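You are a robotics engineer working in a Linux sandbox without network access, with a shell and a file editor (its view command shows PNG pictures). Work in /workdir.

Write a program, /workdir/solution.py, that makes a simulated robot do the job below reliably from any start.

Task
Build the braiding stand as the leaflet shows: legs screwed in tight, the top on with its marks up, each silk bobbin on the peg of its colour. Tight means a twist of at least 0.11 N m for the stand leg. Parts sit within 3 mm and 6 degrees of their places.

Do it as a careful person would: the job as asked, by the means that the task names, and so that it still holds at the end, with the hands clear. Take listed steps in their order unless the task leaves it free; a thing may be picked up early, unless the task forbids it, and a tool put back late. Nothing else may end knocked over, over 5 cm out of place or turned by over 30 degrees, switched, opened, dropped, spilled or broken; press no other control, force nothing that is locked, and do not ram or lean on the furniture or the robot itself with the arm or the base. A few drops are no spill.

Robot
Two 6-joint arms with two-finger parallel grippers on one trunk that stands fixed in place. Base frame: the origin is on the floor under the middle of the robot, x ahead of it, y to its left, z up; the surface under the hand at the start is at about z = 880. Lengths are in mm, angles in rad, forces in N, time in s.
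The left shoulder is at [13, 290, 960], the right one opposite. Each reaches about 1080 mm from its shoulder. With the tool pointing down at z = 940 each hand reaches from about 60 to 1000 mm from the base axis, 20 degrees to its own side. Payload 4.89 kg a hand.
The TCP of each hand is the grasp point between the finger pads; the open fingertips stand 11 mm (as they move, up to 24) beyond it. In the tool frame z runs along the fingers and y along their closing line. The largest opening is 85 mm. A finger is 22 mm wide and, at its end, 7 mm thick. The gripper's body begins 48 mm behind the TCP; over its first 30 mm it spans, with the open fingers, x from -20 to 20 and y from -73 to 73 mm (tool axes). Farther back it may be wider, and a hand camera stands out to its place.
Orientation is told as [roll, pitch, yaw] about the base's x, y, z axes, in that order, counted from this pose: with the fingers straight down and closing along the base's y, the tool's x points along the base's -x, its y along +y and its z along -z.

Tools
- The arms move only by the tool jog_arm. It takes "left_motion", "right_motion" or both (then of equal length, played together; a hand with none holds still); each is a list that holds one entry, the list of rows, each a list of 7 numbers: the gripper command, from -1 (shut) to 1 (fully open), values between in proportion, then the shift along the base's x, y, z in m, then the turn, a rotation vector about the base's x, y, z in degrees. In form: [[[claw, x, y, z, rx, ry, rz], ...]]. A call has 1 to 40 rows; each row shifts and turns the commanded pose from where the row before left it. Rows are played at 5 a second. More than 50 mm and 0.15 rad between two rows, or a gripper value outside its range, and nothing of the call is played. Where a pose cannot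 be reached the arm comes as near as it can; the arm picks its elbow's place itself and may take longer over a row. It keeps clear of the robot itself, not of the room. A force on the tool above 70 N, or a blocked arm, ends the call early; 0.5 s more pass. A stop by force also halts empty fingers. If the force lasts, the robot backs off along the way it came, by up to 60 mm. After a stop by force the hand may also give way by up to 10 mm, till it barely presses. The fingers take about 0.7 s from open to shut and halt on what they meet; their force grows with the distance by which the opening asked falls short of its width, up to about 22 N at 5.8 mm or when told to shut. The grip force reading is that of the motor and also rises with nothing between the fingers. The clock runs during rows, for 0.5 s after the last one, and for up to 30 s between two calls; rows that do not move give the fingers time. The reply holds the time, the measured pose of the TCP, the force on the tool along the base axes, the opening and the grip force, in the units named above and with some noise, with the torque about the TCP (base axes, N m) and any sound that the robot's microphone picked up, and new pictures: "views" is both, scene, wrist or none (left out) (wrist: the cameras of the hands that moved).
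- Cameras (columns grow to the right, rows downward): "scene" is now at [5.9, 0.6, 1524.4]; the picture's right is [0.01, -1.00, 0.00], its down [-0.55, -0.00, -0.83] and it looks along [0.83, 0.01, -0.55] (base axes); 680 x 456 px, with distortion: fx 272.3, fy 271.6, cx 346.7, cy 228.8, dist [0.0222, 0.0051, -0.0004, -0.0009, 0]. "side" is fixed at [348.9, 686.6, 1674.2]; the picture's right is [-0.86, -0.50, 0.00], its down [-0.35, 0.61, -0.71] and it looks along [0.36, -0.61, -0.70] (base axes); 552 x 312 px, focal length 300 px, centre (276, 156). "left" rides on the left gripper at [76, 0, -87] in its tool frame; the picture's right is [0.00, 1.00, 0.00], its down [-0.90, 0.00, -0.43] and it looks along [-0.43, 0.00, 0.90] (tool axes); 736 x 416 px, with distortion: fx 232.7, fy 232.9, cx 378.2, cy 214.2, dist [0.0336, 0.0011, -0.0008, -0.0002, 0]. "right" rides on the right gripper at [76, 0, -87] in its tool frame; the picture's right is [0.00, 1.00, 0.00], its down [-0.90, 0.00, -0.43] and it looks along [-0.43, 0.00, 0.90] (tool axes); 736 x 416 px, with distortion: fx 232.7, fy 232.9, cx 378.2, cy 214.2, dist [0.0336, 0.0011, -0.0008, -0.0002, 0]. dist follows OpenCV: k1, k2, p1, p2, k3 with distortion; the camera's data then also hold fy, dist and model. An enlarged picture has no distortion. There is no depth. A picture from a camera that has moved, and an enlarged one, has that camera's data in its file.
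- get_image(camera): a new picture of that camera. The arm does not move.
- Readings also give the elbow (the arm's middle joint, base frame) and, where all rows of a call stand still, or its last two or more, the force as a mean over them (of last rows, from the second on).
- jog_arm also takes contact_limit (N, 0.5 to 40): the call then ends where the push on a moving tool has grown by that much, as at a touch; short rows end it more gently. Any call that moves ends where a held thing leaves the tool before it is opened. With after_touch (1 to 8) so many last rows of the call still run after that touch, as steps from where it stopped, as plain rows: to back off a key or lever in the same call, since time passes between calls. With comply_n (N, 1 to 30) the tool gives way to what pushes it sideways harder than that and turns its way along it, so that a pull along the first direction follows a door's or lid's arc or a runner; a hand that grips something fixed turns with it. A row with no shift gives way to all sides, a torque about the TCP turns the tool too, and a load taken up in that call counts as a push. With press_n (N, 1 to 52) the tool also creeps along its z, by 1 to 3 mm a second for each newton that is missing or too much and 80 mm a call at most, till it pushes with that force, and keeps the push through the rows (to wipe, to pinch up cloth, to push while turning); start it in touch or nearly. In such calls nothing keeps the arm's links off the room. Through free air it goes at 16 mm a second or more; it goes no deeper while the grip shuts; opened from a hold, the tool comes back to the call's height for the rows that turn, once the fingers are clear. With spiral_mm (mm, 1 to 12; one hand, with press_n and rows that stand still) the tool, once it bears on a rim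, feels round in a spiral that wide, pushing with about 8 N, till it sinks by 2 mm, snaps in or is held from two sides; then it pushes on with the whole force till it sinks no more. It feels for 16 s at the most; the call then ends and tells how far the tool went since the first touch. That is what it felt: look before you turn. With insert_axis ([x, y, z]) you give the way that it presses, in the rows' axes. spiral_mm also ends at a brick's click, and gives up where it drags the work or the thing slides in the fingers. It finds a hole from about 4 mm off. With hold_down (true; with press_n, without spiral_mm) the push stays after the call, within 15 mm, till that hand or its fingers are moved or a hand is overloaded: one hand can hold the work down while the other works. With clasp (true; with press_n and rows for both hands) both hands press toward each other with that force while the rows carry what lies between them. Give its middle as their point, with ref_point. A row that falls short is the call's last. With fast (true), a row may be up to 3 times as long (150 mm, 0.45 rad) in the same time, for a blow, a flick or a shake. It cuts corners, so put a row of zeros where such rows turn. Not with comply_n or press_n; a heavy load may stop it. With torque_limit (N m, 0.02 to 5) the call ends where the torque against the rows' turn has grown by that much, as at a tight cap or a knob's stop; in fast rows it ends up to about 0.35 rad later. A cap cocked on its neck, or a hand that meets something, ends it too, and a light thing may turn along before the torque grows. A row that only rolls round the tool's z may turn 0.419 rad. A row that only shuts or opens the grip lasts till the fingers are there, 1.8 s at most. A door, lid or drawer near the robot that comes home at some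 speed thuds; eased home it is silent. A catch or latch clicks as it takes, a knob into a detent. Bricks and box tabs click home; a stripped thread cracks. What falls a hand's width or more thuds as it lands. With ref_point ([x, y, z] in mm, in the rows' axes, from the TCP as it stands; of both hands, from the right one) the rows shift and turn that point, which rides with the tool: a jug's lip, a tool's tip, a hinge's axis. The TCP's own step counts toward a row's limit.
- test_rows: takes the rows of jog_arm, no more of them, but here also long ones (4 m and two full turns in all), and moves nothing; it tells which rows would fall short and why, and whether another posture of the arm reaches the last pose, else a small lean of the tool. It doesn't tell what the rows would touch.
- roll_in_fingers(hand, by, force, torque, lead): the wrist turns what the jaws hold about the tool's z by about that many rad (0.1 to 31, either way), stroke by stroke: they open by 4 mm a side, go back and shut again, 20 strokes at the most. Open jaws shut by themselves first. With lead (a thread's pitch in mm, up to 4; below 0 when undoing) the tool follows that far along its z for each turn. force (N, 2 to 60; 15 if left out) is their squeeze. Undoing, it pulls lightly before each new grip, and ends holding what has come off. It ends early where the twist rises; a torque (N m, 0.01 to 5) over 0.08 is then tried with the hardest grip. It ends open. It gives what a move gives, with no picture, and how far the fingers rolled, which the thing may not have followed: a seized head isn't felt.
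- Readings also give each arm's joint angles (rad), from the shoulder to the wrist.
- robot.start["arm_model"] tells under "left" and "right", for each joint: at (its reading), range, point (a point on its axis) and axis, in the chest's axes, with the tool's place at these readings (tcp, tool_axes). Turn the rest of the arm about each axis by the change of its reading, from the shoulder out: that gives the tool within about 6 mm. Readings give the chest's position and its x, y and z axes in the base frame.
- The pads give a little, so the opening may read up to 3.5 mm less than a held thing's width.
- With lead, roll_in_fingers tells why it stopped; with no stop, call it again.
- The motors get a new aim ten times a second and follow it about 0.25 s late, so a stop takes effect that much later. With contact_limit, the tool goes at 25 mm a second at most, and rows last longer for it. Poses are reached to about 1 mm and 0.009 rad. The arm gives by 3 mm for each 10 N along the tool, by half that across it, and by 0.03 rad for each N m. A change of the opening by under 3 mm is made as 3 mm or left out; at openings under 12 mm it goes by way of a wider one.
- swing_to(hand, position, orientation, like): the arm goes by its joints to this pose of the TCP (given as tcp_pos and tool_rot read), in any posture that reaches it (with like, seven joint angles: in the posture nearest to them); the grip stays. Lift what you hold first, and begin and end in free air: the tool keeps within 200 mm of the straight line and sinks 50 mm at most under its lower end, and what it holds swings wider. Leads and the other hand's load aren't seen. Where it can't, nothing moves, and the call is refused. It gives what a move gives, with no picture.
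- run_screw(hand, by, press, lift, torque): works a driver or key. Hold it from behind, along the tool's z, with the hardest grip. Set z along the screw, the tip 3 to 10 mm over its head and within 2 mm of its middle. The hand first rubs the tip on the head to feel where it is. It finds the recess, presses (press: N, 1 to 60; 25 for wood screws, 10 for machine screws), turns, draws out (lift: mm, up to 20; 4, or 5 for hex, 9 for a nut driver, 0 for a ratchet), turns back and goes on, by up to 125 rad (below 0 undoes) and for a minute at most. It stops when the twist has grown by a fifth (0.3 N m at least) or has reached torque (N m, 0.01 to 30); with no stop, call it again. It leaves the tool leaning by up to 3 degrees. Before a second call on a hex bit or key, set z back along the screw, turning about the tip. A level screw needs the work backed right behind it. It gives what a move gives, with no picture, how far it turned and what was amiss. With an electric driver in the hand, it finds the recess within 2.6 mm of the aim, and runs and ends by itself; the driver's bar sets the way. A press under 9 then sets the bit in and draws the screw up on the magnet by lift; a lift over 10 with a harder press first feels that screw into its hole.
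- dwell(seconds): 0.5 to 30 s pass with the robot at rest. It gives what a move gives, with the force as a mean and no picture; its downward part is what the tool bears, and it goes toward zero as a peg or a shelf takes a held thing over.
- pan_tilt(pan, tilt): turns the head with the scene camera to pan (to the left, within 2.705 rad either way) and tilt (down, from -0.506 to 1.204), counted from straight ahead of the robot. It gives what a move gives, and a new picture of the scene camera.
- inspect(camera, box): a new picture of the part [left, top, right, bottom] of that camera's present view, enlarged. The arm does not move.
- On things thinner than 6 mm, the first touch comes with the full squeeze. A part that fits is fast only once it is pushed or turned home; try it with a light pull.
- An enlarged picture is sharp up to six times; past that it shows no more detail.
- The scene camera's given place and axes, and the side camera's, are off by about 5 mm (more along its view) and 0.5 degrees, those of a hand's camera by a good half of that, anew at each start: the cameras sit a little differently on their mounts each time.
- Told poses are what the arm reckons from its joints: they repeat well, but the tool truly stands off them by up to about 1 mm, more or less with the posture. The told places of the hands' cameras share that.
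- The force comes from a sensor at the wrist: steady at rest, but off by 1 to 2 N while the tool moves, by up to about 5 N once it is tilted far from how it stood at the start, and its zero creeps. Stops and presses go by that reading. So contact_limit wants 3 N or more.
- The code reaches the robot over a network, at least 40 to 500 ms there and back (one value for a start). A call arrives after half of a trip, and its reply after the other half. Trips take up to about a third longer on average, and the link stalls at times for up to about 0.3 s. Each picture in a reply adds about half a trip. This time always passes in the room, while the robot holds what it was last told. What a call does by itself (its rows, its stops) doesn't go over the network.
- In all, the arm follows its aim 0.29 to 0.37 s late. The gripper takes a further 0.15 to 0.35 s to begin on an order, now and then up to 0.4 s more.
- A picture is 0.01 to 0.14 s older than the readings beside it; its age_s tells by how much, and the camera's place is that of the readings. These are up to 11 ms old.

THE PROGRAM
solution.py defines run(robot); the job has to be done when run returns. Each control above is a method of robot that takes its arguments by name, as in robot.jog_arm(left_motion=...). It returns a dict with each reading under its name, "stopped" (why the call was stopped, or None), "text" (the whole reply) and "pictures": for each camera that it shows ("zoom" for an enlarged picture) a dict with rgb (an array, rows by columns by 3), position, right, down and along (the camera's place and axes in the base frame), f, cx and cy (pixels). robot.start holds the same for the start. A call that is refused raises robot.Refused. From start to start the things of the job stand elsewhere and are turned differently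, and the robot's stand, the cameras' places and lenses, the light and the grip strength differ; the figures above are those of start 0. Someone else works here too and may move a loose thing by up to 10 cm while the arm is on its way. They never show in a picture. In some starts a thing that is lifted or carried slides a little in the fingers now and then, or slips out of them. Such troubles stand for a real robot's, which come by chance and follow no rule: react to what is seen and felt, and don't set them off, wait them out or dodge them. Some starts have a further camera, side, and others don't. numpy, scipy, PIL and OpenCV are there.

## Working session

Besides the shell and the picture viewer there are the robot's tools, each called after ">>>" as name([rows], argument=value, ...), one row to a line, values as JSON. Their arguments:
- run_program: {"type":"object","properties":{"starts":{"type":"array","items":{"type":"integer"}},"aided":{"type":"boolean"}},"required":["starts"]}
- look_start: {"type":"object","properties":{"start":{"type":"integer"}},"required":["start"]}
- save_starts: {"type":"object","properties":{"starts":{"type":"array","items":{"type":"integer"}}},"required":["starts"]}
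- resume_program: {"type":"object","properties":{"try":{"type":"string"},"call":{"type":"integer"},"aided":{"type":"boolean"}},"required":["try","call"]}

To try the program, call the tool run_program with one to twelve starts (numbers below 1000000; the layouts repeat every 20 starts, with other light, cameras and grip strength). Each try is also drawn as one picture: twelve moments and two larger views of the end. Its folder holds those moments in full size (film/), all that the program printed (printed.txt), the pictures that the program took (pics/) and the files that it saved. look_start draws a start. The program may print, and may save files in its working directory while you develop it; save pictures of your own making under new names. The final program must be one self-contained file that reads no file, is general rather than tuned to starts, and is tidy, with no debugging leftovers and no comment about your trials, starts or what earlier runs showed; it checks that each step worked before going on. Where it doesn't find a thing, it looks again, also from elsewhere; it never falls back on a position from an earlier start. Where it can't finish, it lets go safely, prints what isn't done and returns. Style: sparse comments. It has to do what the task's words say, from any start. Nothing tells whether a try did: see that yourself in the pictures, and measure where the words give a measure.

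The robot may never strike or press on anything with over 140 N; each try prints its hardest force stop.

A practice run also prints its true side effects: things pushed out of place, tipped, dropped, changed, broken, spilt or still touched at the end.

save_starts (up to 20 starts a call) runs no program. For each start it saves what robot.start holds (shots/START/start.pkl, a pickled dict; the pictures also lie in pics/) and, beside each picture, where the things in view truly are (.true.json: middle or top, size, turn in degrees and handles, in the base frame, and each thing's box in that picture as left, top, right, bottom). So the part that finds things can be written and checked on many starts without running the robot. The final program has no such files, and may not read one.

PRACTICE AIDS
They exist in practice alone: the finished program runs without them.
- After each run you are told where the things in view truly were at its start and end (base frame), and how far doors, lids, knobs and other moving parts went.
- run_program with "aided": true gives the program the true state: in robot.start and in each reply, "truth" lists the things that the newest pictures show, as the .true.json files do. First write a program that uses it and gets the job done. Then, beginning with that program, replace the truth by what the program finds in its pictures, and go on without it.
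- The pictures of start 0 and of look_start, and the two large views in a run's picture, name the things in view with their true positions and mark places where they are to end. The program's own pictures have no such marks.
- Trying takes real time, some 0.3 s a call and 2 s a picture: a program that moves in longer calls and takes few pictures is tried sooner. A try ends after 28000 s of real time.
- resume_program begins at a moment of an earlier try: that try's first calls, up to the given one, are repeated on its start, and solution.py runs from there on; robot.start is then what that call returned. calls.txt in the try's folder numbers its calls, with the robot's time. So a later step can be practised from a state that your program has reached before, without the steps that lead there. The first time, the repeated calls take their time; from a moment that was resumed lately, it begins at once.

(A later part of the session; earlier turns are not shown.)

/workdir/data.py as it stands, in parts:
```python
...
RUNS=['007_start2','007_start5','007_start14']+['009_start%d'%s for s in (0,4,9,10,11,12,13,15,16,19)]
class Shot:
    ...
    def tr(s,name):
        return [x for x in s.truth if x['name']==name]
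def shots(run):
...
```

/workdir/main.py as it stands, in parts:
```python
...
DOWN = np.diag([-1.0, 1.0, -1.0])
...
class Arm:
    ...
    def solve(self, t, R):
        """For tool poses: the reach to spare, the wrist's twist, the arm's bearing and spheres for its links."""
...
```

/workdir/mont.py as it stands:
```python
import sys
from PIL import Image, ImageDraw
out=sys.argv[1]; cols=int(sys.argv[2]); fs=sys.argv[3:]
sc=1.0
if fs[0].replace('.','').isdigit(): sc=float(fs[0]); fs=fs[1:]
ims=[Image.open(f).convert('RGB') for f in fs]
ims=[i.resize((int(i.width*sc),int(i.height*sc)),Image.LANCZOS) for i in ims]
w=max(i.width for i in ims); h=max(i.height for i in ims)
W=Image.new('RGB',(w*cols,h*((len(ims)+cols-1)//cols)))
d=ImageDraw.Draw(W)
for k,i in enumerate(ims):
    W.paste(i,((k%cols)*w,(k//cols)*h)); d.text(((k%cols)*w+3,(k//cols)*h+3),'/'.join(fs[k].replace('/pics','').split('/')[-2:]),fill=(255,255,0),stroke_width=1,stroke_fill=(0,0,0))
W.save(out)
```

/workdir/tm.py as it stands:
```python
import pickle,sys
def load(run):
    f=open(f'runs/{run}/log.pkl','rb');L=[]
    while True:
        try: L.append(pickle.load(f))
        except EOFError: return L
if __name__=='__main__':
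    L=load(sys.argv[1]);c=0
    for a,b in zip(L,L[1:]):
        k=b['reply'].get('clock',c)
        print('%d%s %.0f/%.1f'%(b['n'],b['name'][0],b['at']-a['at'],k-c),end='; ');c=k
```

View /workdir/runs/011_start9/film.png

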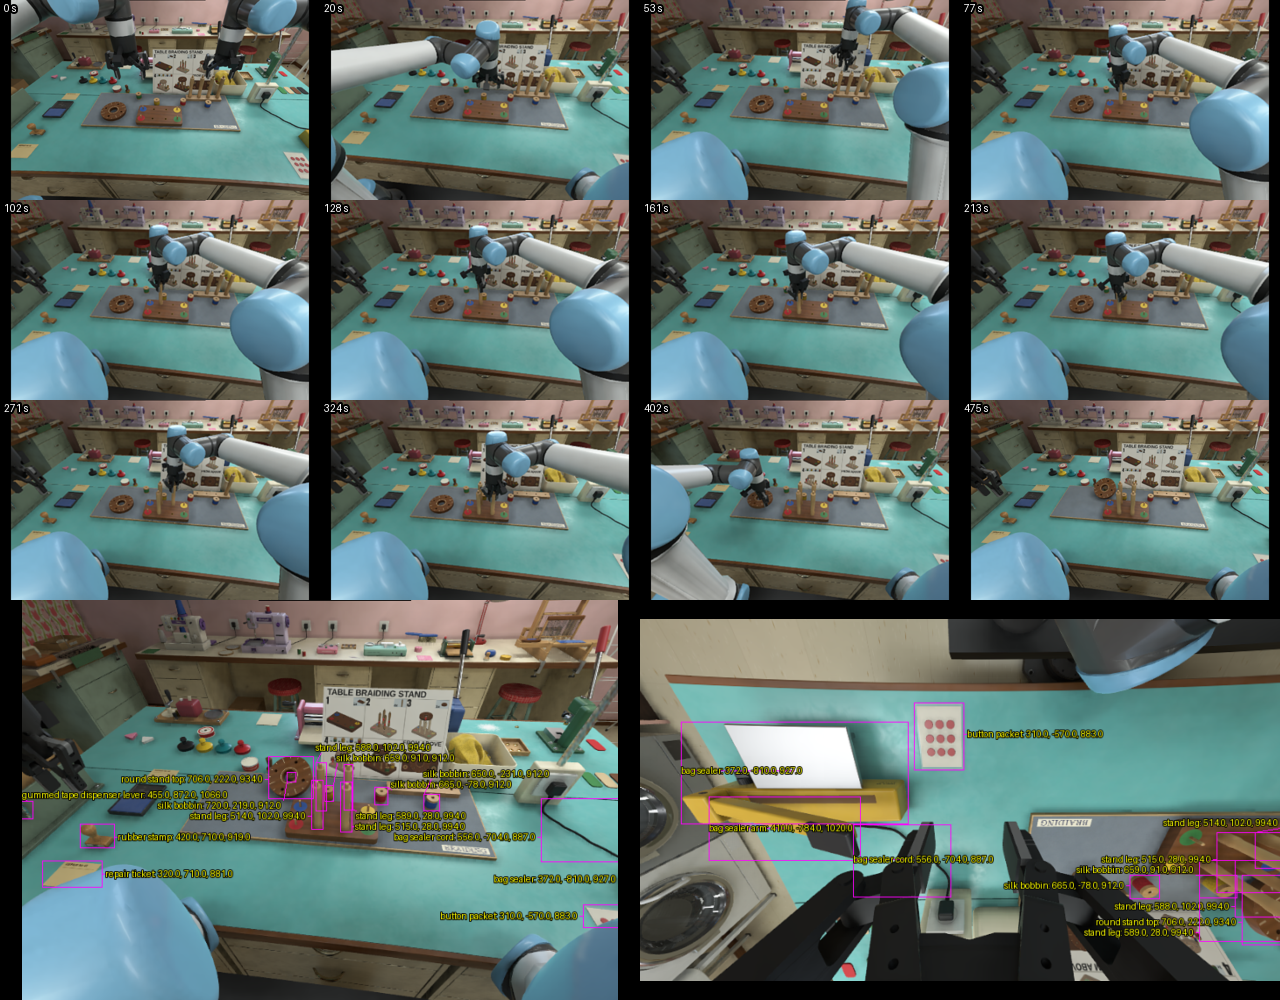

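```bash
cd /workdir; grep -l 'leant' runs/0*/out.txt; grep -h -e 'heard' -e leant runs/01[01]_*/out.txt | cut -c1-12,150-400; python3 - <<'EOF'
from tm import load
L=load('011_start9')
for l in L:
    if l['n'] in (157,190,192,194,196,1): print(l['n'],l['reply']['text'][:1200] if l['n'] in (157,192) else '',l['reply'].get('left_elbow'),l['reply'].get('left_joint angles'))
EOF
for s in 1 2 3 4 6 7 9 13 16 17 18 19; do echo "== $s"; grep -e 'FIND' -e NOTE -e 'locate.*moved \([4-9]\|[1-9][0-9]\)\.' runs/011_start$s/out.txt | awk '$1>21' | grep -v -e 'locate.* 0\.[0-5][0-9] moved' | cut -c1-150 | head -12; done
```

```text
runs/011_start9/out.txt
 172  440.6 he commanded pose is now the ['heard: thud']
 157  406.1  the commanded pose is now the ['heard: thud']
 192  465.1 nded pose is now the measured  ['the left upper arm leant on something, up to 63 N', 'stops so far: 1']
 194  467.1 nded pose is now the measured  ['the left upper arm leant on something, up to 36 N', 'stops so far: 2']
 196  469.8 so far: 2']
1  [-81.0, 250.0, 1323.0] [-0.845, -0.546, 0.0, 1.81, 1.264, 1.566, -0.845]
157 clock: 406.1
left_tcp_pos: [681.3, 136.8, 1093.7]
left_tool_rot: [0.004, 0.0, -0.964]
left_force: [-0.6, 0.3, 0.2]
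left_torque: [-0.03, -0.08, -0.01]
left_grip_width: 0.0
left_grip_force: 15.3
left_joint angles: [0.23, 0.431, 0.0, 1.168, 1.6, 1.573, -0.733]
left_elbow: [231.0, 373.0, 1346.1]
right_tcp_pos: [328.9, -520.6, 1199.8]
right_tool_rot: [-0.002, 0.0, 0.0]
right_force: [0.1, 1.0, 0.4]
right_torque: [-0.14, 0.0, 0.0]
right_grip_width: 44.4
right_grip_force: 0.0
right_joint angles: [-0.841, -0.543, 0.0, 1.808, 1.265, 1.573, -0.84]
right_elbow: [-81.0, -252.0, 1324.1]
left joints allow a turn about the tool's z of: [2.269, -3.665]
chest position: [-0.1, -0.2, 959.8]
chest axes: [[1.0, -0.0001, 0.0], [0.0001, 1.0, 0.0001], [0.0, -0.0001, 1.0]]
head pan, tilt: [0.115, 0.754]
heard: thud
stopped in row 10 (left hand): the held thing left the tool; the commanded pose is now the measured one [231.0, 373.0, 1346.1] [0.23, 0.431, 0.0, 1.168, 1.6, 1.573, -0.733]
190  [72.0, 421.0, 1385.0] [-0.686, 0.024, 0.0, 1.651, 2.018, 1.306, -0.642]
192 clock: 465.1
left_tcp_pos: [348.4, 630.4, 1158.1]
left_tool_rot: [0.0, -0.443, -0.002]
left_force: [-1.5, 0.7, 0.2]
left_torque: [-0.06, -0.1, -0.04]
left_grip_width: 43.6
left_grip_force: 0.1
left_joint angles: [-1.349, -0.604, 0.0, 2.03, 1.529, 1.14, -1.328]
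left_elbow: [14.0, 183.2, 1310.1]
right_tcp_pos: [329.5, -519.8, 1200.3]
right_tool_rot: [0.011, -0.002, 0.002]
right_force: [0.8, -0.1, -0.2]
right_torque: [0.03, 0.09, 0.0]
right_grip_width: 44.4
right_grip_force: 0.0
right_joint angles: [-0.846, -0.541, 0.0, 1.805, 1.258, 1.562, -0.848]
right_elbow: [-80.0, -251.0, 1324.0]
left joints allow a turn about the tool's z of: [1.571, -4.363]
the left upper arm leant on something, up to 63 N
chest position: [-0.2, -0.2, 959.8]
chest axes: [[1.0, 0.0, 0.0001], [0.0, 1.0, 0.0001], [-0.0001, -0.0001, 1.0]]
head pan, tilt: [0.115, 0.754]
stops so far: 1
stopped in row 7 (left hand): the arm was blocked; the commanded pose is now the measured one [14.0, 183.2, 1310.1] [-1.349, -0.604, 0.0, 2.03, 1.529, 1.14, -1.328]
194  [13.9, 182.0, 1309.0] [-1.353, -0.607, 0.0, 2.03, 1.525, 1.141, -1.33]
196  [-81.9, 250.2, 1323.0] [-0.843, -0.548, 0.0, 1.813, 1.272, 1.571, -0.84]
== 1
  99  234.0       locate leg 0.64 moved 31.5 [ 721.  -246.2  992.3] tilt 0.5 yaw 0.0 ERR [ 1.  -1.2  0.3] (tilt 0 yaw -90.0)
 223  505.2       locate red bobbin 0.87 moved 4.8 [516.3 168.1 978.2] tilt 0.8 yaw 30.1 ERR [ 1.3  0.1 -0.8] (tilt 0 yaw 105.0)
== 2
== 3
  59  145.4       locate leg 0.73 moved 5.8 [ 718.8 -187.4 1018.5] tilt 0.6 yaw -0.2 ERR [-0.2 -2.4 -5.5] (tilt 0 yaw -90.0)
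 173  442.4 NOTE the red bobbin slipped out of the fingers
 175  446.0   FIND red bobbin
 176  446.0       locate red bobbin 0.86 moved 4.4 [583.7 270.9 907.4] tilt 90.5 yaw -120.0 ERR [-0.3 -1.1 -1.6] (tilt 90 yaw -32.0)
== 4
 167  376.8   FIND blue bobbin
 168  376.8       locate blue bobbin 0.90 moved 4.1 [ 676.7 -152.9  912.2] tilt 0.0 yaw 0.0 ERR [-0.3 -0.9  0.2] (tilt 0 yaw -133.0)
 168  376.8       locate blue bobbin 0.90 moved 4.1 [ 676.7 -153.   912.4] tilt 0.6 yaw 0.0 ERR [-0.3 -1.   0.4] (tilt 0 yaw -133.0)
== 6
== 7
== 9
 158  407.9 NOTE the top slipped out of the fingers
 160  411.9   FIND top
 167  416.2       locate top 0.71 moved 16.3 [726.6 229.7 913.3] tilt 24.9 yaw 29.1 ERR [ 20.6   7.7 -20.7] (tilt 27 yaw 112.0)
 181  441.4       locate top 0.60 moved 8.8 [586.7 171.8 927.4] tilt 34.2 yaw -21.3 ERR [-119.3  -50.2   -6.6] (tilt 27 yaw 112.0)
 183  445.1       locate top 0.62 moved 5.7 [814.1 167.  886.6] tilt 7.9 yaw -8.5 ERR [108.1 -55.  -47.4] (tilt 27 yaw 112.0)
 186  451.1       locate top 0.61 moved 11.2 [746.6 290.1 897.1] tilt 12.2 yaw -45.2 ERR [ 40.6  68.1 -36.9] (tilt 27 yaw 112.0)
 192  465.1 NOTE the left hand fell short: stopped in row 7 (left hand): the arm was blocked; the commanded pose is now the measured one
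 192  465.1   FIND top
 194  467.1 NOTE the left hand fell short: stopped in row 2 (left hand): the arm was blocked; the commanded pose is now the measured one
 194  467.1   FIND top
 201  469.8       locate top 0.83 moved 29.3 [710.3 223.6 929.8] tilt 26.9 yaw 28.9 ERR [ 4.3  1.6 -4.2] (tilt 27 yaw 112.0)
 201  469.8       locate top 0.68 moved 13.1 [732.  231.8 907.5] tilt 24.0 yaw 29.3 ERR [ 26.    9.8 -26.5] (tilt 27 yaw 112.0)
== 13
== 16
 160  366.0       locate top 0.87 moved 6.9 [ 600.4   63.7 1109.3] tilt 0.8 yaw -88.3 ERR [-0.6 -0.3 -1.7] (tilt 1 yaw -178.0)
== 17
== 18
  22   48.4       locate leg 0.74 moved 4.9 [ 769.4 -174.2  987.9] tilt 0.1 yaw 0.0 ERR [-0.6  0.8 -0.1] (tilt 0 yaw -90.0)
  22   48.4       locate leg 0.73 moved 4.9 [ 769.4 -174.2  987.9] tilt 0.1 yaw 0.0 ERR [-0.6  0.8 -0.1] (tilt 0 yaw -90.0)
  22   48.4       locate leg 0.74 moved 4.9 [ 769.4 -174.2  987.9] tilt 0.1 yaw 0.0 ERR [-0.6  0.8 -0.1] (tilt 0 yaw -90.0)
  54  123.2       locate leg 0.68 moved 5.2 [ 769.6 -234.   987.8] tilt 0.1 yaw 0.0 ERR [-0.4  1.  -0.2] (tilt 0 yaw -90.0)
  54  123.2       locate leg 0.68 moved 5.2 [ 769.6 -234.   987.8] tilt 0.1 yaw 0.0 ERR [-0.4  1.  -0.2] (tilt 0 yaw -90.0)
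  54  123.2       locate leg 0.68 moved 5.2 [ 769.6 -234.   987.8] tilt 0.1 yaw 0.0 ERR [-0.4  1.  -0.2] (tilt 0 yaw -90.0)
  86  198.6       locate leg 0.70 moved 5.2 [ 769.6 -293.9  987.9] tilt 0.1 yaw 0.0 ERR [-0.4  1.1 -0.1] (tilt 0 yaw -90.0)
  86  198.6       locate leg 0.66 moved 5.1 [ 769.6 -294.   987.9] tilt 0.1 yaw 0.0 ERR [-0.4  1.  -0.1] (tilt 0 yaw -90.0)
  86  198.6       locate leg 0.70 moved 5.2 [ 769.5 -293.9  987.9] tilt 0.1 yaw 0.0 ERR [-0.5  1.1 -0.1] (tilt 0 yaw -90.0)
 118  272.6       locate leg 0.75 moved 5.3 [ 769.6 -353.8  987.8] tilt 0.1 yaw 0.0 ERR [-0.4  1.2 -0.2] (tilt 0 yaw -90.0)
 118  272.6       locate leg 0.75 moved 5.4 [ 769.6 -353.8  987.8] tilt 0.1 yaw 0.0 ERR [-0.4  1.2 -0.2] (tilt 0 yaw -90.0)
 118  272.6       locate leg 0.75 moved 5.3 [ 769.6 -353.8  987.8] tilt 0.1 yaw 0.0 ERR [-0.4  1.2 -0.2] (tilt 0 yaw -90.0)
== 19
```

```bash
cd /workdir; python3 - <<'EOF'
from cs import *
import data
from tm import load
import os
for run in data.RUNS[3:]:
    sh=data.shots(run);s=sh[-3]
    print(run,[(x.cam,x.zoom) for x in sh[-4:]],[(t['centre'],t['yaw'],t['tilt']) for t in sh[-1].tr('stand leg') if t['tilt']>5])
mx=[]
for run in sorted(os.listdir('runs')):
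    if run[:3] in('010','011'):
        L=load(run);q=np.array([[l['reply']['left_joint angles'][0],l['reply']['right_joint angles'][0],l['reply']['left_elbow'][1],l['reply']['right_elbow'][1]] for l in L if 'left_elbow' in l['reply']]);print(run,q.min(0).round(2).tolist(),q.max(0).round(2).tolist())
L=load('011_start9');st=L[0]['reply'];arm=Arm(np.add(st['chest position'],st['arm_model']['left']['point'][0]));print(arm.root)
for l in L:
    if l['n'] in (1,157,182,190,192):
        r=l['reply'];R=Rotation.from_euler('xyz',r['left_tool_rot']).as_matrix()@DOWN;print(arm.solve(np.array([r['left_tcp_pos']]),R[None])[2].round(2).tolist(),r['left_joint angles'][0])
EOF
python3 mont.py v/a.png 3 0.7 $(for s in 0 4 9 10 11 12; do ls runs/009_start$s/pics/*.png | tail -2; done)
```

```text
009_start0 [('right', False), ('right', True), ('scene', True), ('scene', True)] [([166.0, -260.0, 12.0], 64.0, 90)]
009_start4 [('right', False), ('right', True), ('scene', True), ('scene', True)] []
009_start9 [('right', False), ('right', True), ('scene', True), ('scene', True)] [([575.0, -79.0, 924.0], -150.0, 75)]
009_start10 [('right', False), ('right', True), ('scene', True), ('scene', True)] [([513.0, 55.0, 920.0], 101.0, 114)]
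009_start11 [('right', False), ('right', True), ('scene', True), ('scene', True)] [([440.0, 140.0, 914.0], 44.0, 108)]
009_start12 [('right', False), ('right', True), ('scene', True), ('scene', True)] []
009_start13 [('right', False), ('right', True), ('scene', True), ('scene', True)] [([660.0, -242.0, 915.0], -120.0, 82), ([765.0, -337.0, 904.0], -180.0, 90)]
009_start15 [('right', False), ('right', True), ('scene', True), ('scene', True)] [([550.0, -148.0, 904.0], -105.0, 90)]
009_start16 [('right', False), ('right', True), ('scene', True), ('scene', True)] [([778.0, -164.0, 925.0], -94.0, 84)]
009_start19 [('right', False), ('right', True), ('scene', True), ('scene', True)] [([828.0, -252.0, 898.0], -180.0, 90)]
010_start0 [-0.84, -0.84, 229.0, -433.1] [0.69, 0.72, 418.0, -211.0]
010_start12 [-0.84, -0.84, 244.9, -430.9] [0.73, 0.76, 415.7, -226.1]
010_start2 [-0.85, -0.84, 248.9, -425.1] [0.52, 0.8, 413.0, -205.0]
010_start5 [-0.85, -0.85, 232.9, -433.9] [0.73, 0.74, 432.0, -209.0]
011_start1 [-0.84, -0.93, 251.0, -418.0] [0.72, 0.81, 427.0, -183.9]
011_start13 [-0.84, -0.84, 176.8, -418.2] [0.83, 0.81, 418.0, -184.0]
011_start16 [-0.85, -0.84, 182.0, -419.0] [0.8, 0.8, 432.9, -171.0]
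011_start17 [-0.84, -0.85, 251.0, -426.9] [0.58, 0.77, 447.1, -224.1]
011_start18 [-0.84, -0.84, 228.8, -435.1] [0.71, 0.76, 422.0, -209.0]
011_start19 [-0.84, -0.84, 235.0, -434.1] [0.73, 0.72, 423.0, -212.0]
011_start2 [-0.85, -0.84, 249.9, -425.1] [0.66, 0.72, 456.0, -206.0]
011_start3 [-0.85, -0.84, 250.0, -428.1] [0.73, 0.81, 470.9, -185.8]
011_start4 [-0.84, -0.84, 231.7, -434.0] [0.69, 0.76, 417.1, -209.9]
011_start6 [-0.85, -0.84, 247.9, -418.9] [0.55, 0.72, 478.9, -205.0]
011_start7 [-0.85, -0.84, 192.1, -426.8] [0.72, 0.67, 424.9, -222.1]
011_start9 [-1.35, -0.85, 182.0, -514.1] [0.72, 0.81, 504.1, -184.7]
[ 59.9 419.9 959.8]
[0.84] -0.845
[-0.23] 0.23
[0.49] -0.487
[0.69] -0.686
[1.35] -1.349
```

View /workdir/v/a.png

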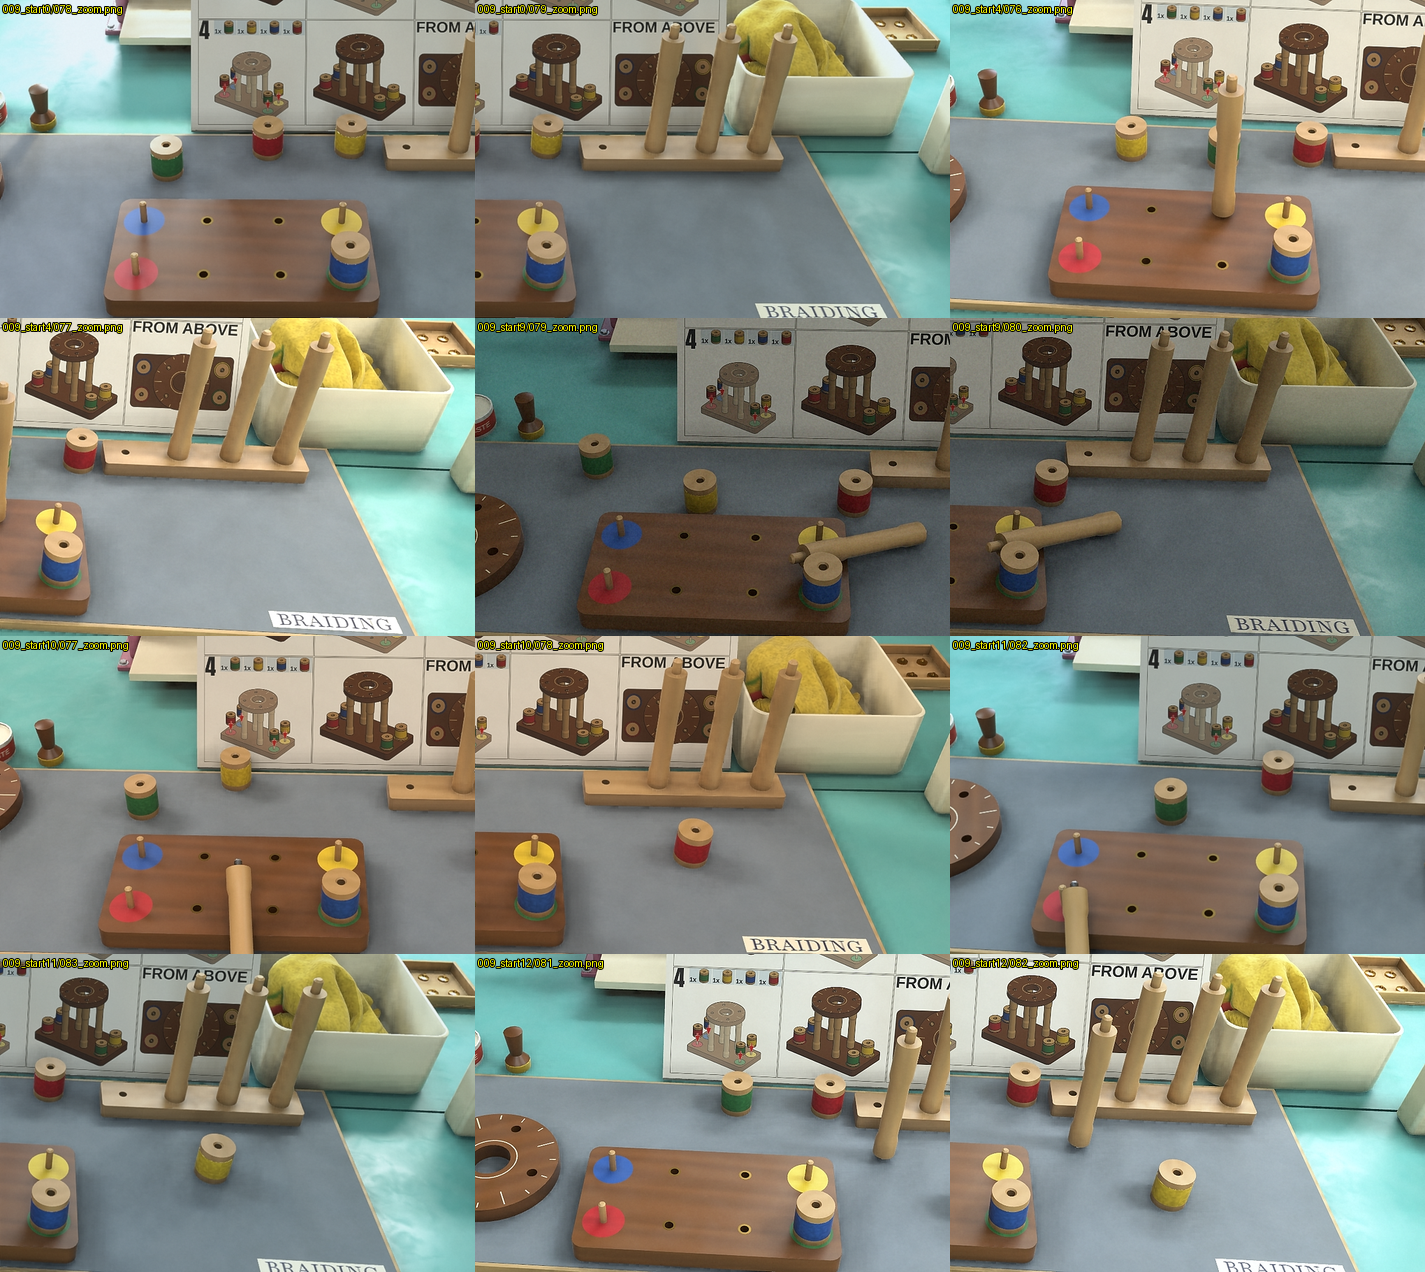

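```bash
cd /workdir && wc -l src/*.py && cat src/a_*.py src/b_*.py
```

```text
   86 src/a_geo.py
  291 src/b_parts.py
  256 src/c_vision.py
  170 src/d_arm.py
   84 src/e_hand.py
  257 src/f_bench.py
  367 src/g_job.py
 1511 total
"""Builds the braiding stand: four legs, the top, then each bobbin on the peg of its colour.

Lengths are in mm and angles in rad, in the robot's base frame.
"""
import copy
import heapq

import cv2
import numpy as np
from scipy.spatial.transform import Rotation

X, Y, Z = np.eye(3)
DOWN = np.diag([-1.0, 1.0, -1.0])
RANDOM = np.random.default_rng(0)


# ---------------------------------------------------------------- geometry

def unit(v):
    return v / np.maximum(np.linalg.norm(v, axis=-1, keepdims=True), 1e-9)


def length(v):
    return np.linalg.norm(v, axis=-1)


def turn(rotvec):
    return Rotation.from_rotvec(rotvec).as_matrix()


def rotvec(R):
    return Rotation.from_matrix(R).as_rotvec()


def swing(a, b):
    """The shortest rotation that takes direction a to direction b."""
    axis = np.cross(a, b)
    return turn(unit(axis) * np.arctan2(length(axis), np.dot(a, b)))


def heading(angle):
    return np.stack([np.cos(angle), np.sin(angle), np.zeros_like(angle)], -1)


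def circle(n):
    return np.arange(n) * 2 * np.pi / n


def wrap(angle, period=2 * np.pi):
    return (angle + period / 2) % period - period / 2


class Pose:
    def __init__(self, t, R=np.eye(3)):
        self.t, self.R = np.zeros(3) + t, np.array(R, float)

    def __call__(self, points):
        return np.asarray(points, float) @ self.R.T + self.t

    def __matmul__(self, other):
        return Pose(self(other.t), self.R @ other.R)

    def __add__(self, shift):
        return Pose(self.t + shift, self.R)

    def inv(self):
        return Pose(-self.R.T @ self.t, self.R.T)

    def local(self, points):
        return (points - self.t) @ self.R

    @property
    def axis(self):
        return self.R[:, 2]

    @property
    def yaw(self):
        return np.arctan2(self.R[1, 0], self.R[0, 0])

    @property
    def tilt(self):
        return np.arccos(np.clip(self.R[2, 2], -1, 1))


def level(t, yaw=0.0):
    return Pose(t, turn(Z * yaw))


# ---------------------------------------------------------------- the parts

# hue and its tolerance in degrees, least and most saturation
COLOURS = {
    'red': (-1, 11, 0.36, 1.1), 'yellow': (49, 9.5, 0.54, 1.1), 'green': (124, 25, 0.23, 1.1),
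    'blue': (221, 14, 0.32, 1.1), 'dark': (23, 7, 0.14, 0.74), 'light': (35.5, 7, 0.2, 0.63),
    'grey': (0, 360, -1, 0.23),
}
CORNERS = np.array([[-1, 1, 0], [1, 1, 0], [1, -1, 0], [-1, -1, 0]], float)
SILKS = ('red', 'blue', 'yellow', 'green')
IS, NOT, AROUND = range(3)


def spiral(n):
    return (np.arange(n) + 0.5) / n, heading(np.arange(n) * 2.39996)


def disc(r0, r1, z, n, centre=0, up=1):
    s, out = spiral(n)
    return out * np.sqrt(r0 ** 2 + s * (r1 ** 2 - r0 ** 2))[:, None] + Z * z + centre, np.tile(Z * up, (n, 1))


def tube(r, z0, z1, n):
    s, out = spiral(n)
    return out * r + Z * (z0 + s * (z1 - z0))[:, None], out


def rim(r, z, gap, n, up=1):
    s, out = spiral(n)
    normals = out * np.sqrt(1 - s ** 2)[:, None] + Z * up * s[:, None]
    return out * r + Z * z + normals * gap, normals


def sheet(half_x, half_y, nx, ny, centre=0):
    points = np.array([[x, y, 0] for x in np.linspace(-half_x, half_x, nx) for y in np.linspace(-half_y, half_y, ny)])
    return points + centre, np.tile(Z, (len(points), 1))


def border(half_x, half_y, nx, ny, centre=0):
    return join(sheet(half_x, half_y, 2, ny, centre), sheet(half_x, half_y, nx, 2, centre))


def ring(r, z, n, centre=0, facing=None):
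    """Points and tangents of a circle; with an eye point, only the arc that faces it."""
    out = heading(circle(n))
    points = out * r + Z * z + centre
    keep = np.ones(n, bool) if facing is None else (unit(facing - points) * out).sum(1) > 0.08
    return points[keep], np.cross(Z, out)[keep]


def line(a, b, n):
    return np.linspace(a, b, n), np.tile(unit(np.subtract(b, a)), (n, 1))


def flanks(eye, r, z0, z1, n):
    aside = np.arccos(min(1, r / max(length(eye[:2]), 1e-6)))
    sides = heading(np.arctan2(eye[1], eye[0]) + np.array([-aside, aside])) * r
    return join(*(line(side + Z * z0, side + Z * z1, n) for side in sides))


def rectangle(half_x, half_y, nx, ny, centre=0, corner=15):
    return join(*(line(s * half_x * X - (half_y - corner) * Y + centre, s * half_x * X + (half_y - corner) * Y + centre, ny)
                  for s in (-1, 1)),
                *(line(s * half_y * Y - (half_x - corner) * X + centre, s * half_y * Y + (half_x - corner) * X + centre, nx)
                  for s in (-1, 1)))


def block(eye, half_x, half_y, height, nx, ny, centre=0):
    """The silhouette of a block whose upper face lies at centre."""
    points, tangents = rectangle(half_x, half_y, nx, ny, centre, 6)
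    outward = np.sign(points - centre) * (X + Y - np.abs(tangents))
    return points - Z * height * (((eye - points) * outward).sum(1, keepdims=True) > 0), tangents


def join(*pieces):
    return tuple(np.concatenate(column) for column in zip(*pieces))


def moved(pose, points, directions):
    return pose(points), directions @ pose.R.T


def balls(points, radius):
    return np.c_[points, np.full(len(points), radius)]


def slant(point, lean, back=0):
    """A tool pose that points at point from back mm away, leaning by so many degrees."""
    R = turn(Y * np.radians(lean)) @ DOWN
    return Pose(point - back * R[:, 2], R)


def lying(tilt, height, n):
    return [(turn(Z * yaw) @ turn(Y * np.radians(tilt)), height) for yaw in circle(n)]


class Grasps:
    """Tool poses in a part's frame with their costs; each is tried all round the part's axis."""

    def __init__(self, opening, width, kinds):
        self.opening, self.width = opening, width
        self.tools = [level(0, yaw) @ tool for tool, _ in kinds for yaw in circle(24)]
        self.t, self.R = np.array([tool.t for tool in self.tools]), np.array([tool.R for tool in self.tools])
        self.costs = np.repeat([cost for _, cost in kinds], 24)


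class Part:
    """skin: what colour shows where. outline: the edges seen from an eye point.
    solids: boxes (centre, three half sizes) and cylinders (centre, radius and half height).
    rests: the ways it can lie, each a rotation and the height of its middle.
    rise: how far above a grasp the hand hovers. hover: how far above its seat the part does."""
    pose = seat = grasp = taken_from = None
    done = sought = False
    marks = []
    middle = np.zeros(3)
    probes = np.zeros((1, 3))
    balls = np.zeros((0, 4))
    reaches = (4, 2.5, 1.5, 0.8)
    ends = (Pose(0),)
    wobble = twisting = 0.0
    last_seen = np.array([650, 80, 900.0])

    @property
    def centre(self):
        return self.pose(self.middle)

    def bottom(self, pose):
        """The height of a round part's lowest point in this pose."""
        centre, (radius, half) = self.solids[0]
        return pose(centre)[2] - half * abs(np.cos(pose.tilt)) - radius * np.sin(pose.tilt)

    def lose(self):
        if self.pose:
            self.last_seen = self.centre * [1, 1, 0] + Z * 900
        self.pose = self.seat = None
        self.done = False

    def obstacles(self):
        return [(self.pose @ Pose(centre), np.array(half, float)) for centre, half in self.solids]


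class Base(Part):
    """Its origin is the middle of its upper face."""
    name, colour, radius = 'base', 'dark', 110
    thickness = 24
    holes = CORNERS * 37
    pegs = dict(zip(SILKS, CORNERS * [36, 102, 0]))
    skin = [('dark', IS, *join(sheet(64, 66, 4, 4), sheet(66, 122, 2, 7), sheet(6, 124, 2, 7))),
            ('dark', NOT, *border(84, 144, 5, 9)),
            *((colour, IS, *disc(11, 20, 0, 14, peg)) for colour, peg in pegs.items())]
    solids = [([0, 0, -12], [70, 130, 12]), *((peg + Z * 13, [4, 13]) for peg in pegs.values())]
    rests, step, probes = lying(0, 24, 24), 12, CORNERS * 50

    def outline(self, eye):
        return join(rectangle(70, 130, 15, 30), *(ring(4.1, 0.2, 14, hole) for hole in self.holes),
                    *(ring(21, 0.2, 40, peg) for peg in self.pegs.values()))


class Board(Part):
    """Its origin is the middle of its upper face."""
    name, colour, radius = 'board', 'grey', 450
    thickness = 12
    rack = np.array([100.0, -280, 18])
    slots = rack + np.outer([90, 30, -30, -90], Y)
    skin = [('grey', IS, *border(136, 428, 7, 18)), ('grey', NOT, *sheet(3, 420, 2, 18, [-158, 0, -12])),
            ('grey', NOT, *sheet(135, 452, 10, 2)), ('grey', NOT, *sheet(3, 150, 2, 8, [158, 270, 0])),
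            ('light', IS, *sheet(15, 108, 2, 8, rack))]
    solids = [([0, 0, -6], [148, 441, 6]), (rack - Z * 9, [22, 115, 9])]
    reaches = (12, 8, 5, 2.5, 1.2)

    def outline(self, eye):
        return join(block(eye, 147.5, 440.5, 12, 15, 40), block(eye, 22, 115, 18, 4, 20, self.rack),
                    *(ring(4.5, 0, 12, slot) for slot in self.slots))


class Leaflet(Part):
    """A card on an easel; its origin is the middle of its front foot."""
    name, colour, radius = 'leaflet', 'grey', 250
    face = Pose([76.5, 0, 132.5], turn(-Y * np.pi / 3))
    skin = [('grey', IS, *moved(face, *join(sheet(140, 3, 14, 2, Y * 201), sheet(60, 3, 8, 2, [80, -201, 0])))),
            ('grey', IS, *moved(face, *sheet(3, 200, 2, 20, X * 143))),
            ('grey', NOT, *moved(face, *sheet(5, 200, 2, 20, X * 170))),
            ('grey', NOT, *moved(face, *sheet(140, 4, 14, 2, Y * 221))),
            ('grey', NOT, *moved(face, *sheet(70, 4, 10, 2, [70, -221, 0])))]
    reaches = (12, 8, 5, 2.5, 1.2)

    def outline(self, eye):
        return moved(self.face, *rectangle(153, 210, 25, 25))

    def obstacles(self):
        return [(self.pose @ self.face @ Pose(Z * -60), np.array([153, 210, 60.0]))]

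    def hides(self, eye, point):
        a, b = (self.pose @ self.face).local(np.array([eye, point]))
        return a[2] > 0 > b[2] and (np.abs(a + (b - a) * a[2] / (a[2] - b[2]))[:2] < [153, 210]).all()


class Leg(Part):
    """Its origin is the middle of the foot: the stud lies below, the tenon ends 166 above."""
    name, colour, radius = 'leg', 'light', 100
    middle = Z * 80.0
    skin = [('light', IS, *tube(10, 3, 147, 70)),
            ('light', IS, *join(tube(4, 153, 163, 10), tube(11, 135, 149, 16))),
            ('light', AROUND, *tube(16, 10, 150, 110)),
            ('light', AROUND, *join(rim(12, 0, 5, 40, -1), tube(11, 159, 166, 12), rim(5, 166, 5, 16)))]
    solids = [(Z * 75, [12, 75]), (Z * 78, [5, 88])]
    balls = np.r_[balls(np.outer(np.linspace(10, 140, 10), Z), 13), balls([Z * 161, Z * -5], 5)]
    rests = lying(0, 82, 1) + lying(90, 12, 24) + lying(70, 35, 16) + lying(40, 68, 12)
    step, probes = 10, np.outer([-60, 0, 60], Z)
    in_line = [Grasps(44, 24, [(slant(Z * 125, 0), 0)])]
    grasps = in_line + [Grasps(44, 24, [(slant(Z * 122, side * lean, back), 8 + lean ** 2 / 200) for side in (-1, 1)
                                        for lean, back in ((20, 4), (35, 20), (45, 20), (55, 20))])]
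    rise, hover, force = 78, 36, 4
    wobble = 0.02
    loose_height, lead, travel = 5, 1.25 / (2 * np.pi), 8 * np.pi
    screwed = 0.0

    def outline(self, eye):
        pieces = [flanks(eye, 12, 1, 16, 8), flanks(eye, 10.5, 32, 88, 12), flanks(eye, 12, 103, 149, 14),
                  flanks(eye, 5, 152, 163, 4), ring(12, 0, 40, facing=eye if eye[2] > 0 else None),
                  ring(12, 150, 40, facing=eye if eye[2] < 150 else None)]
        if eye[2] > 190:
            pieces += [ring(5, 164, 16), ring(3, 166, 10)]
        return join(*pieces)


class Top(Part):
    """Its origin is the middle of the marked face."""
    name, colour, radius = 'top', 'dark', 85
    middle = Z * -9.0
    skin = [('dark', IS, *join(disc(33, 44, 0, 20), disc(60, 72, 0, 40))),
            ('dark', NOT, *disc(0, 9, -9, 8)),
            ('dark', AROUND, *join(rim(74, 0, 5, 70), rim(74, -18, 5, 70, -1), tube(79, -18, 0, 30)))]
    marks = [('pale', IS, np.concatenate([heading(circle(4)) * r for r in (55, 58, 61, 67)]), np.tile(Z, (16, 1))),
             ('hole', IS, *join(*(disc(0, 4, 0, 5, hole) for hole in Base.holes)))]
    solids = [(middle, [74, 9])]
    balls = np.r_[balls(heading(circle(28)) * 65 + middle, 9.5), balls(heading(circle(14)) * 42 + middle, 9.5)]
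    rests, step, probes = lying(0, 9, 1), 10, heading(circle(4)) * 55
    grasps = [Grasps(72, 55, [(slant([0, side * 46.5, 5.5], 0), 0) for side in (-1, 1)])]
    rise, hover, force = 38, 42, 10
    wobble, twisting = 0.005, 0.02

    def outline(self, eye):
        return join(ring(74, 0, 72), ring(21.9, 0, 30), ring(74, -18, 72, facing=eye),
                    *(ring(5.4, 0, 16, hole) for hole in Base.holes))


class Bobbin(Part):
    radius = 32
    solids = [([0, 0, 0], [18, 20])]
    balls = np.r_[balls([heading(a) * 11 + Z * z for a in circle(8) for z in (-13, 13)], 7), balls([[0, 0, 0]], 18)]
    rests, step = lying(0, 20, 1) + lying(90, 18, 12)[:6], 8
    ends = (Pose(0), Pose(0, turn(X * np.pi)))
    by_side = [(end @ slant(Z, lean, 12), abs(lean + 15) / 25)
               for end in ends for lean in (-55, -45, -33, -22, -12, 0, 12, 22, 33, 45, 55)]
    by_side += [(end @ slant(Z * 10, lean, 14), 9) for end in ends for lean in (-55, -45, -33, 33, 45, 55)]
    by_ends = [(Pose(0, turn(X * side * np.pi / 2)) @ slant(0 * Z, 0, back), back / 3)
               for side in (-1, 1) for back in (10, 20)]
    grasps = [Grasps(54, 36, by_side), Grasps(45, 36, [(tool, cost + 3) for tool, cost in by_side]),
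              Grasps(54, 40, by_ends)]
    rise, hover, force = 50, 48, 10
    wobble = 0.01

    def __init__(self, colour):
        self.name, self.colour = colour + ' bobbin', colour
        self.skin = [(colour, IS, *tube(18, -11, 11, 60)),
                     ('light', IS, *join(tube(18, 14, 19, 20), tube(18, -19, -14, 20),
                                         disc(7, 17, 20, 16), disc(7, 17, -20, 16, up=-1))),
                     (colour + ' light', AROUND, *join(tube(22, -20, 20, 50), rim(18, 20, 4, 40), rim(18, -20, 4, 40, -1)))]

    def outline(self, eye):
        pieces = [flanks(eye, 18, -18, 18, 10), ring(18, 12.5, 40, facing=eye), ring(18, -12.5, 40, facing=eye)]
        for end in (-1, 1):
            if eye[2] * end > 20 + 0.15 * length(eye):
                pieces += [ring(17.9, 20 * end, 40), ring(5.4, 20 * end, 16)]
            else:
                pieces.append(ring(17.9, 20 * end, 40, facing=eye))
        return join(*pieces)


class Tenons(Part):
    """The upper ends of the four legs, in the frame of the base."""
    name, radius = 'legs', 0
    middle = Z * 155.0
    skin = [('light', IS, *join(*(moved(Pose(hole), *tube(4, 153, 163, 12)) for hole in Base.holes)))]

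    def outline(self, eye):
        return join(*(moved(Pose(hole), *join(ring(12, 150, 30), ring(5, 164, 14), ring(3, 166, 10),
                                              flanks(eye - hole, 5, 152, 163, 4))) for hole in Base.holes))
```

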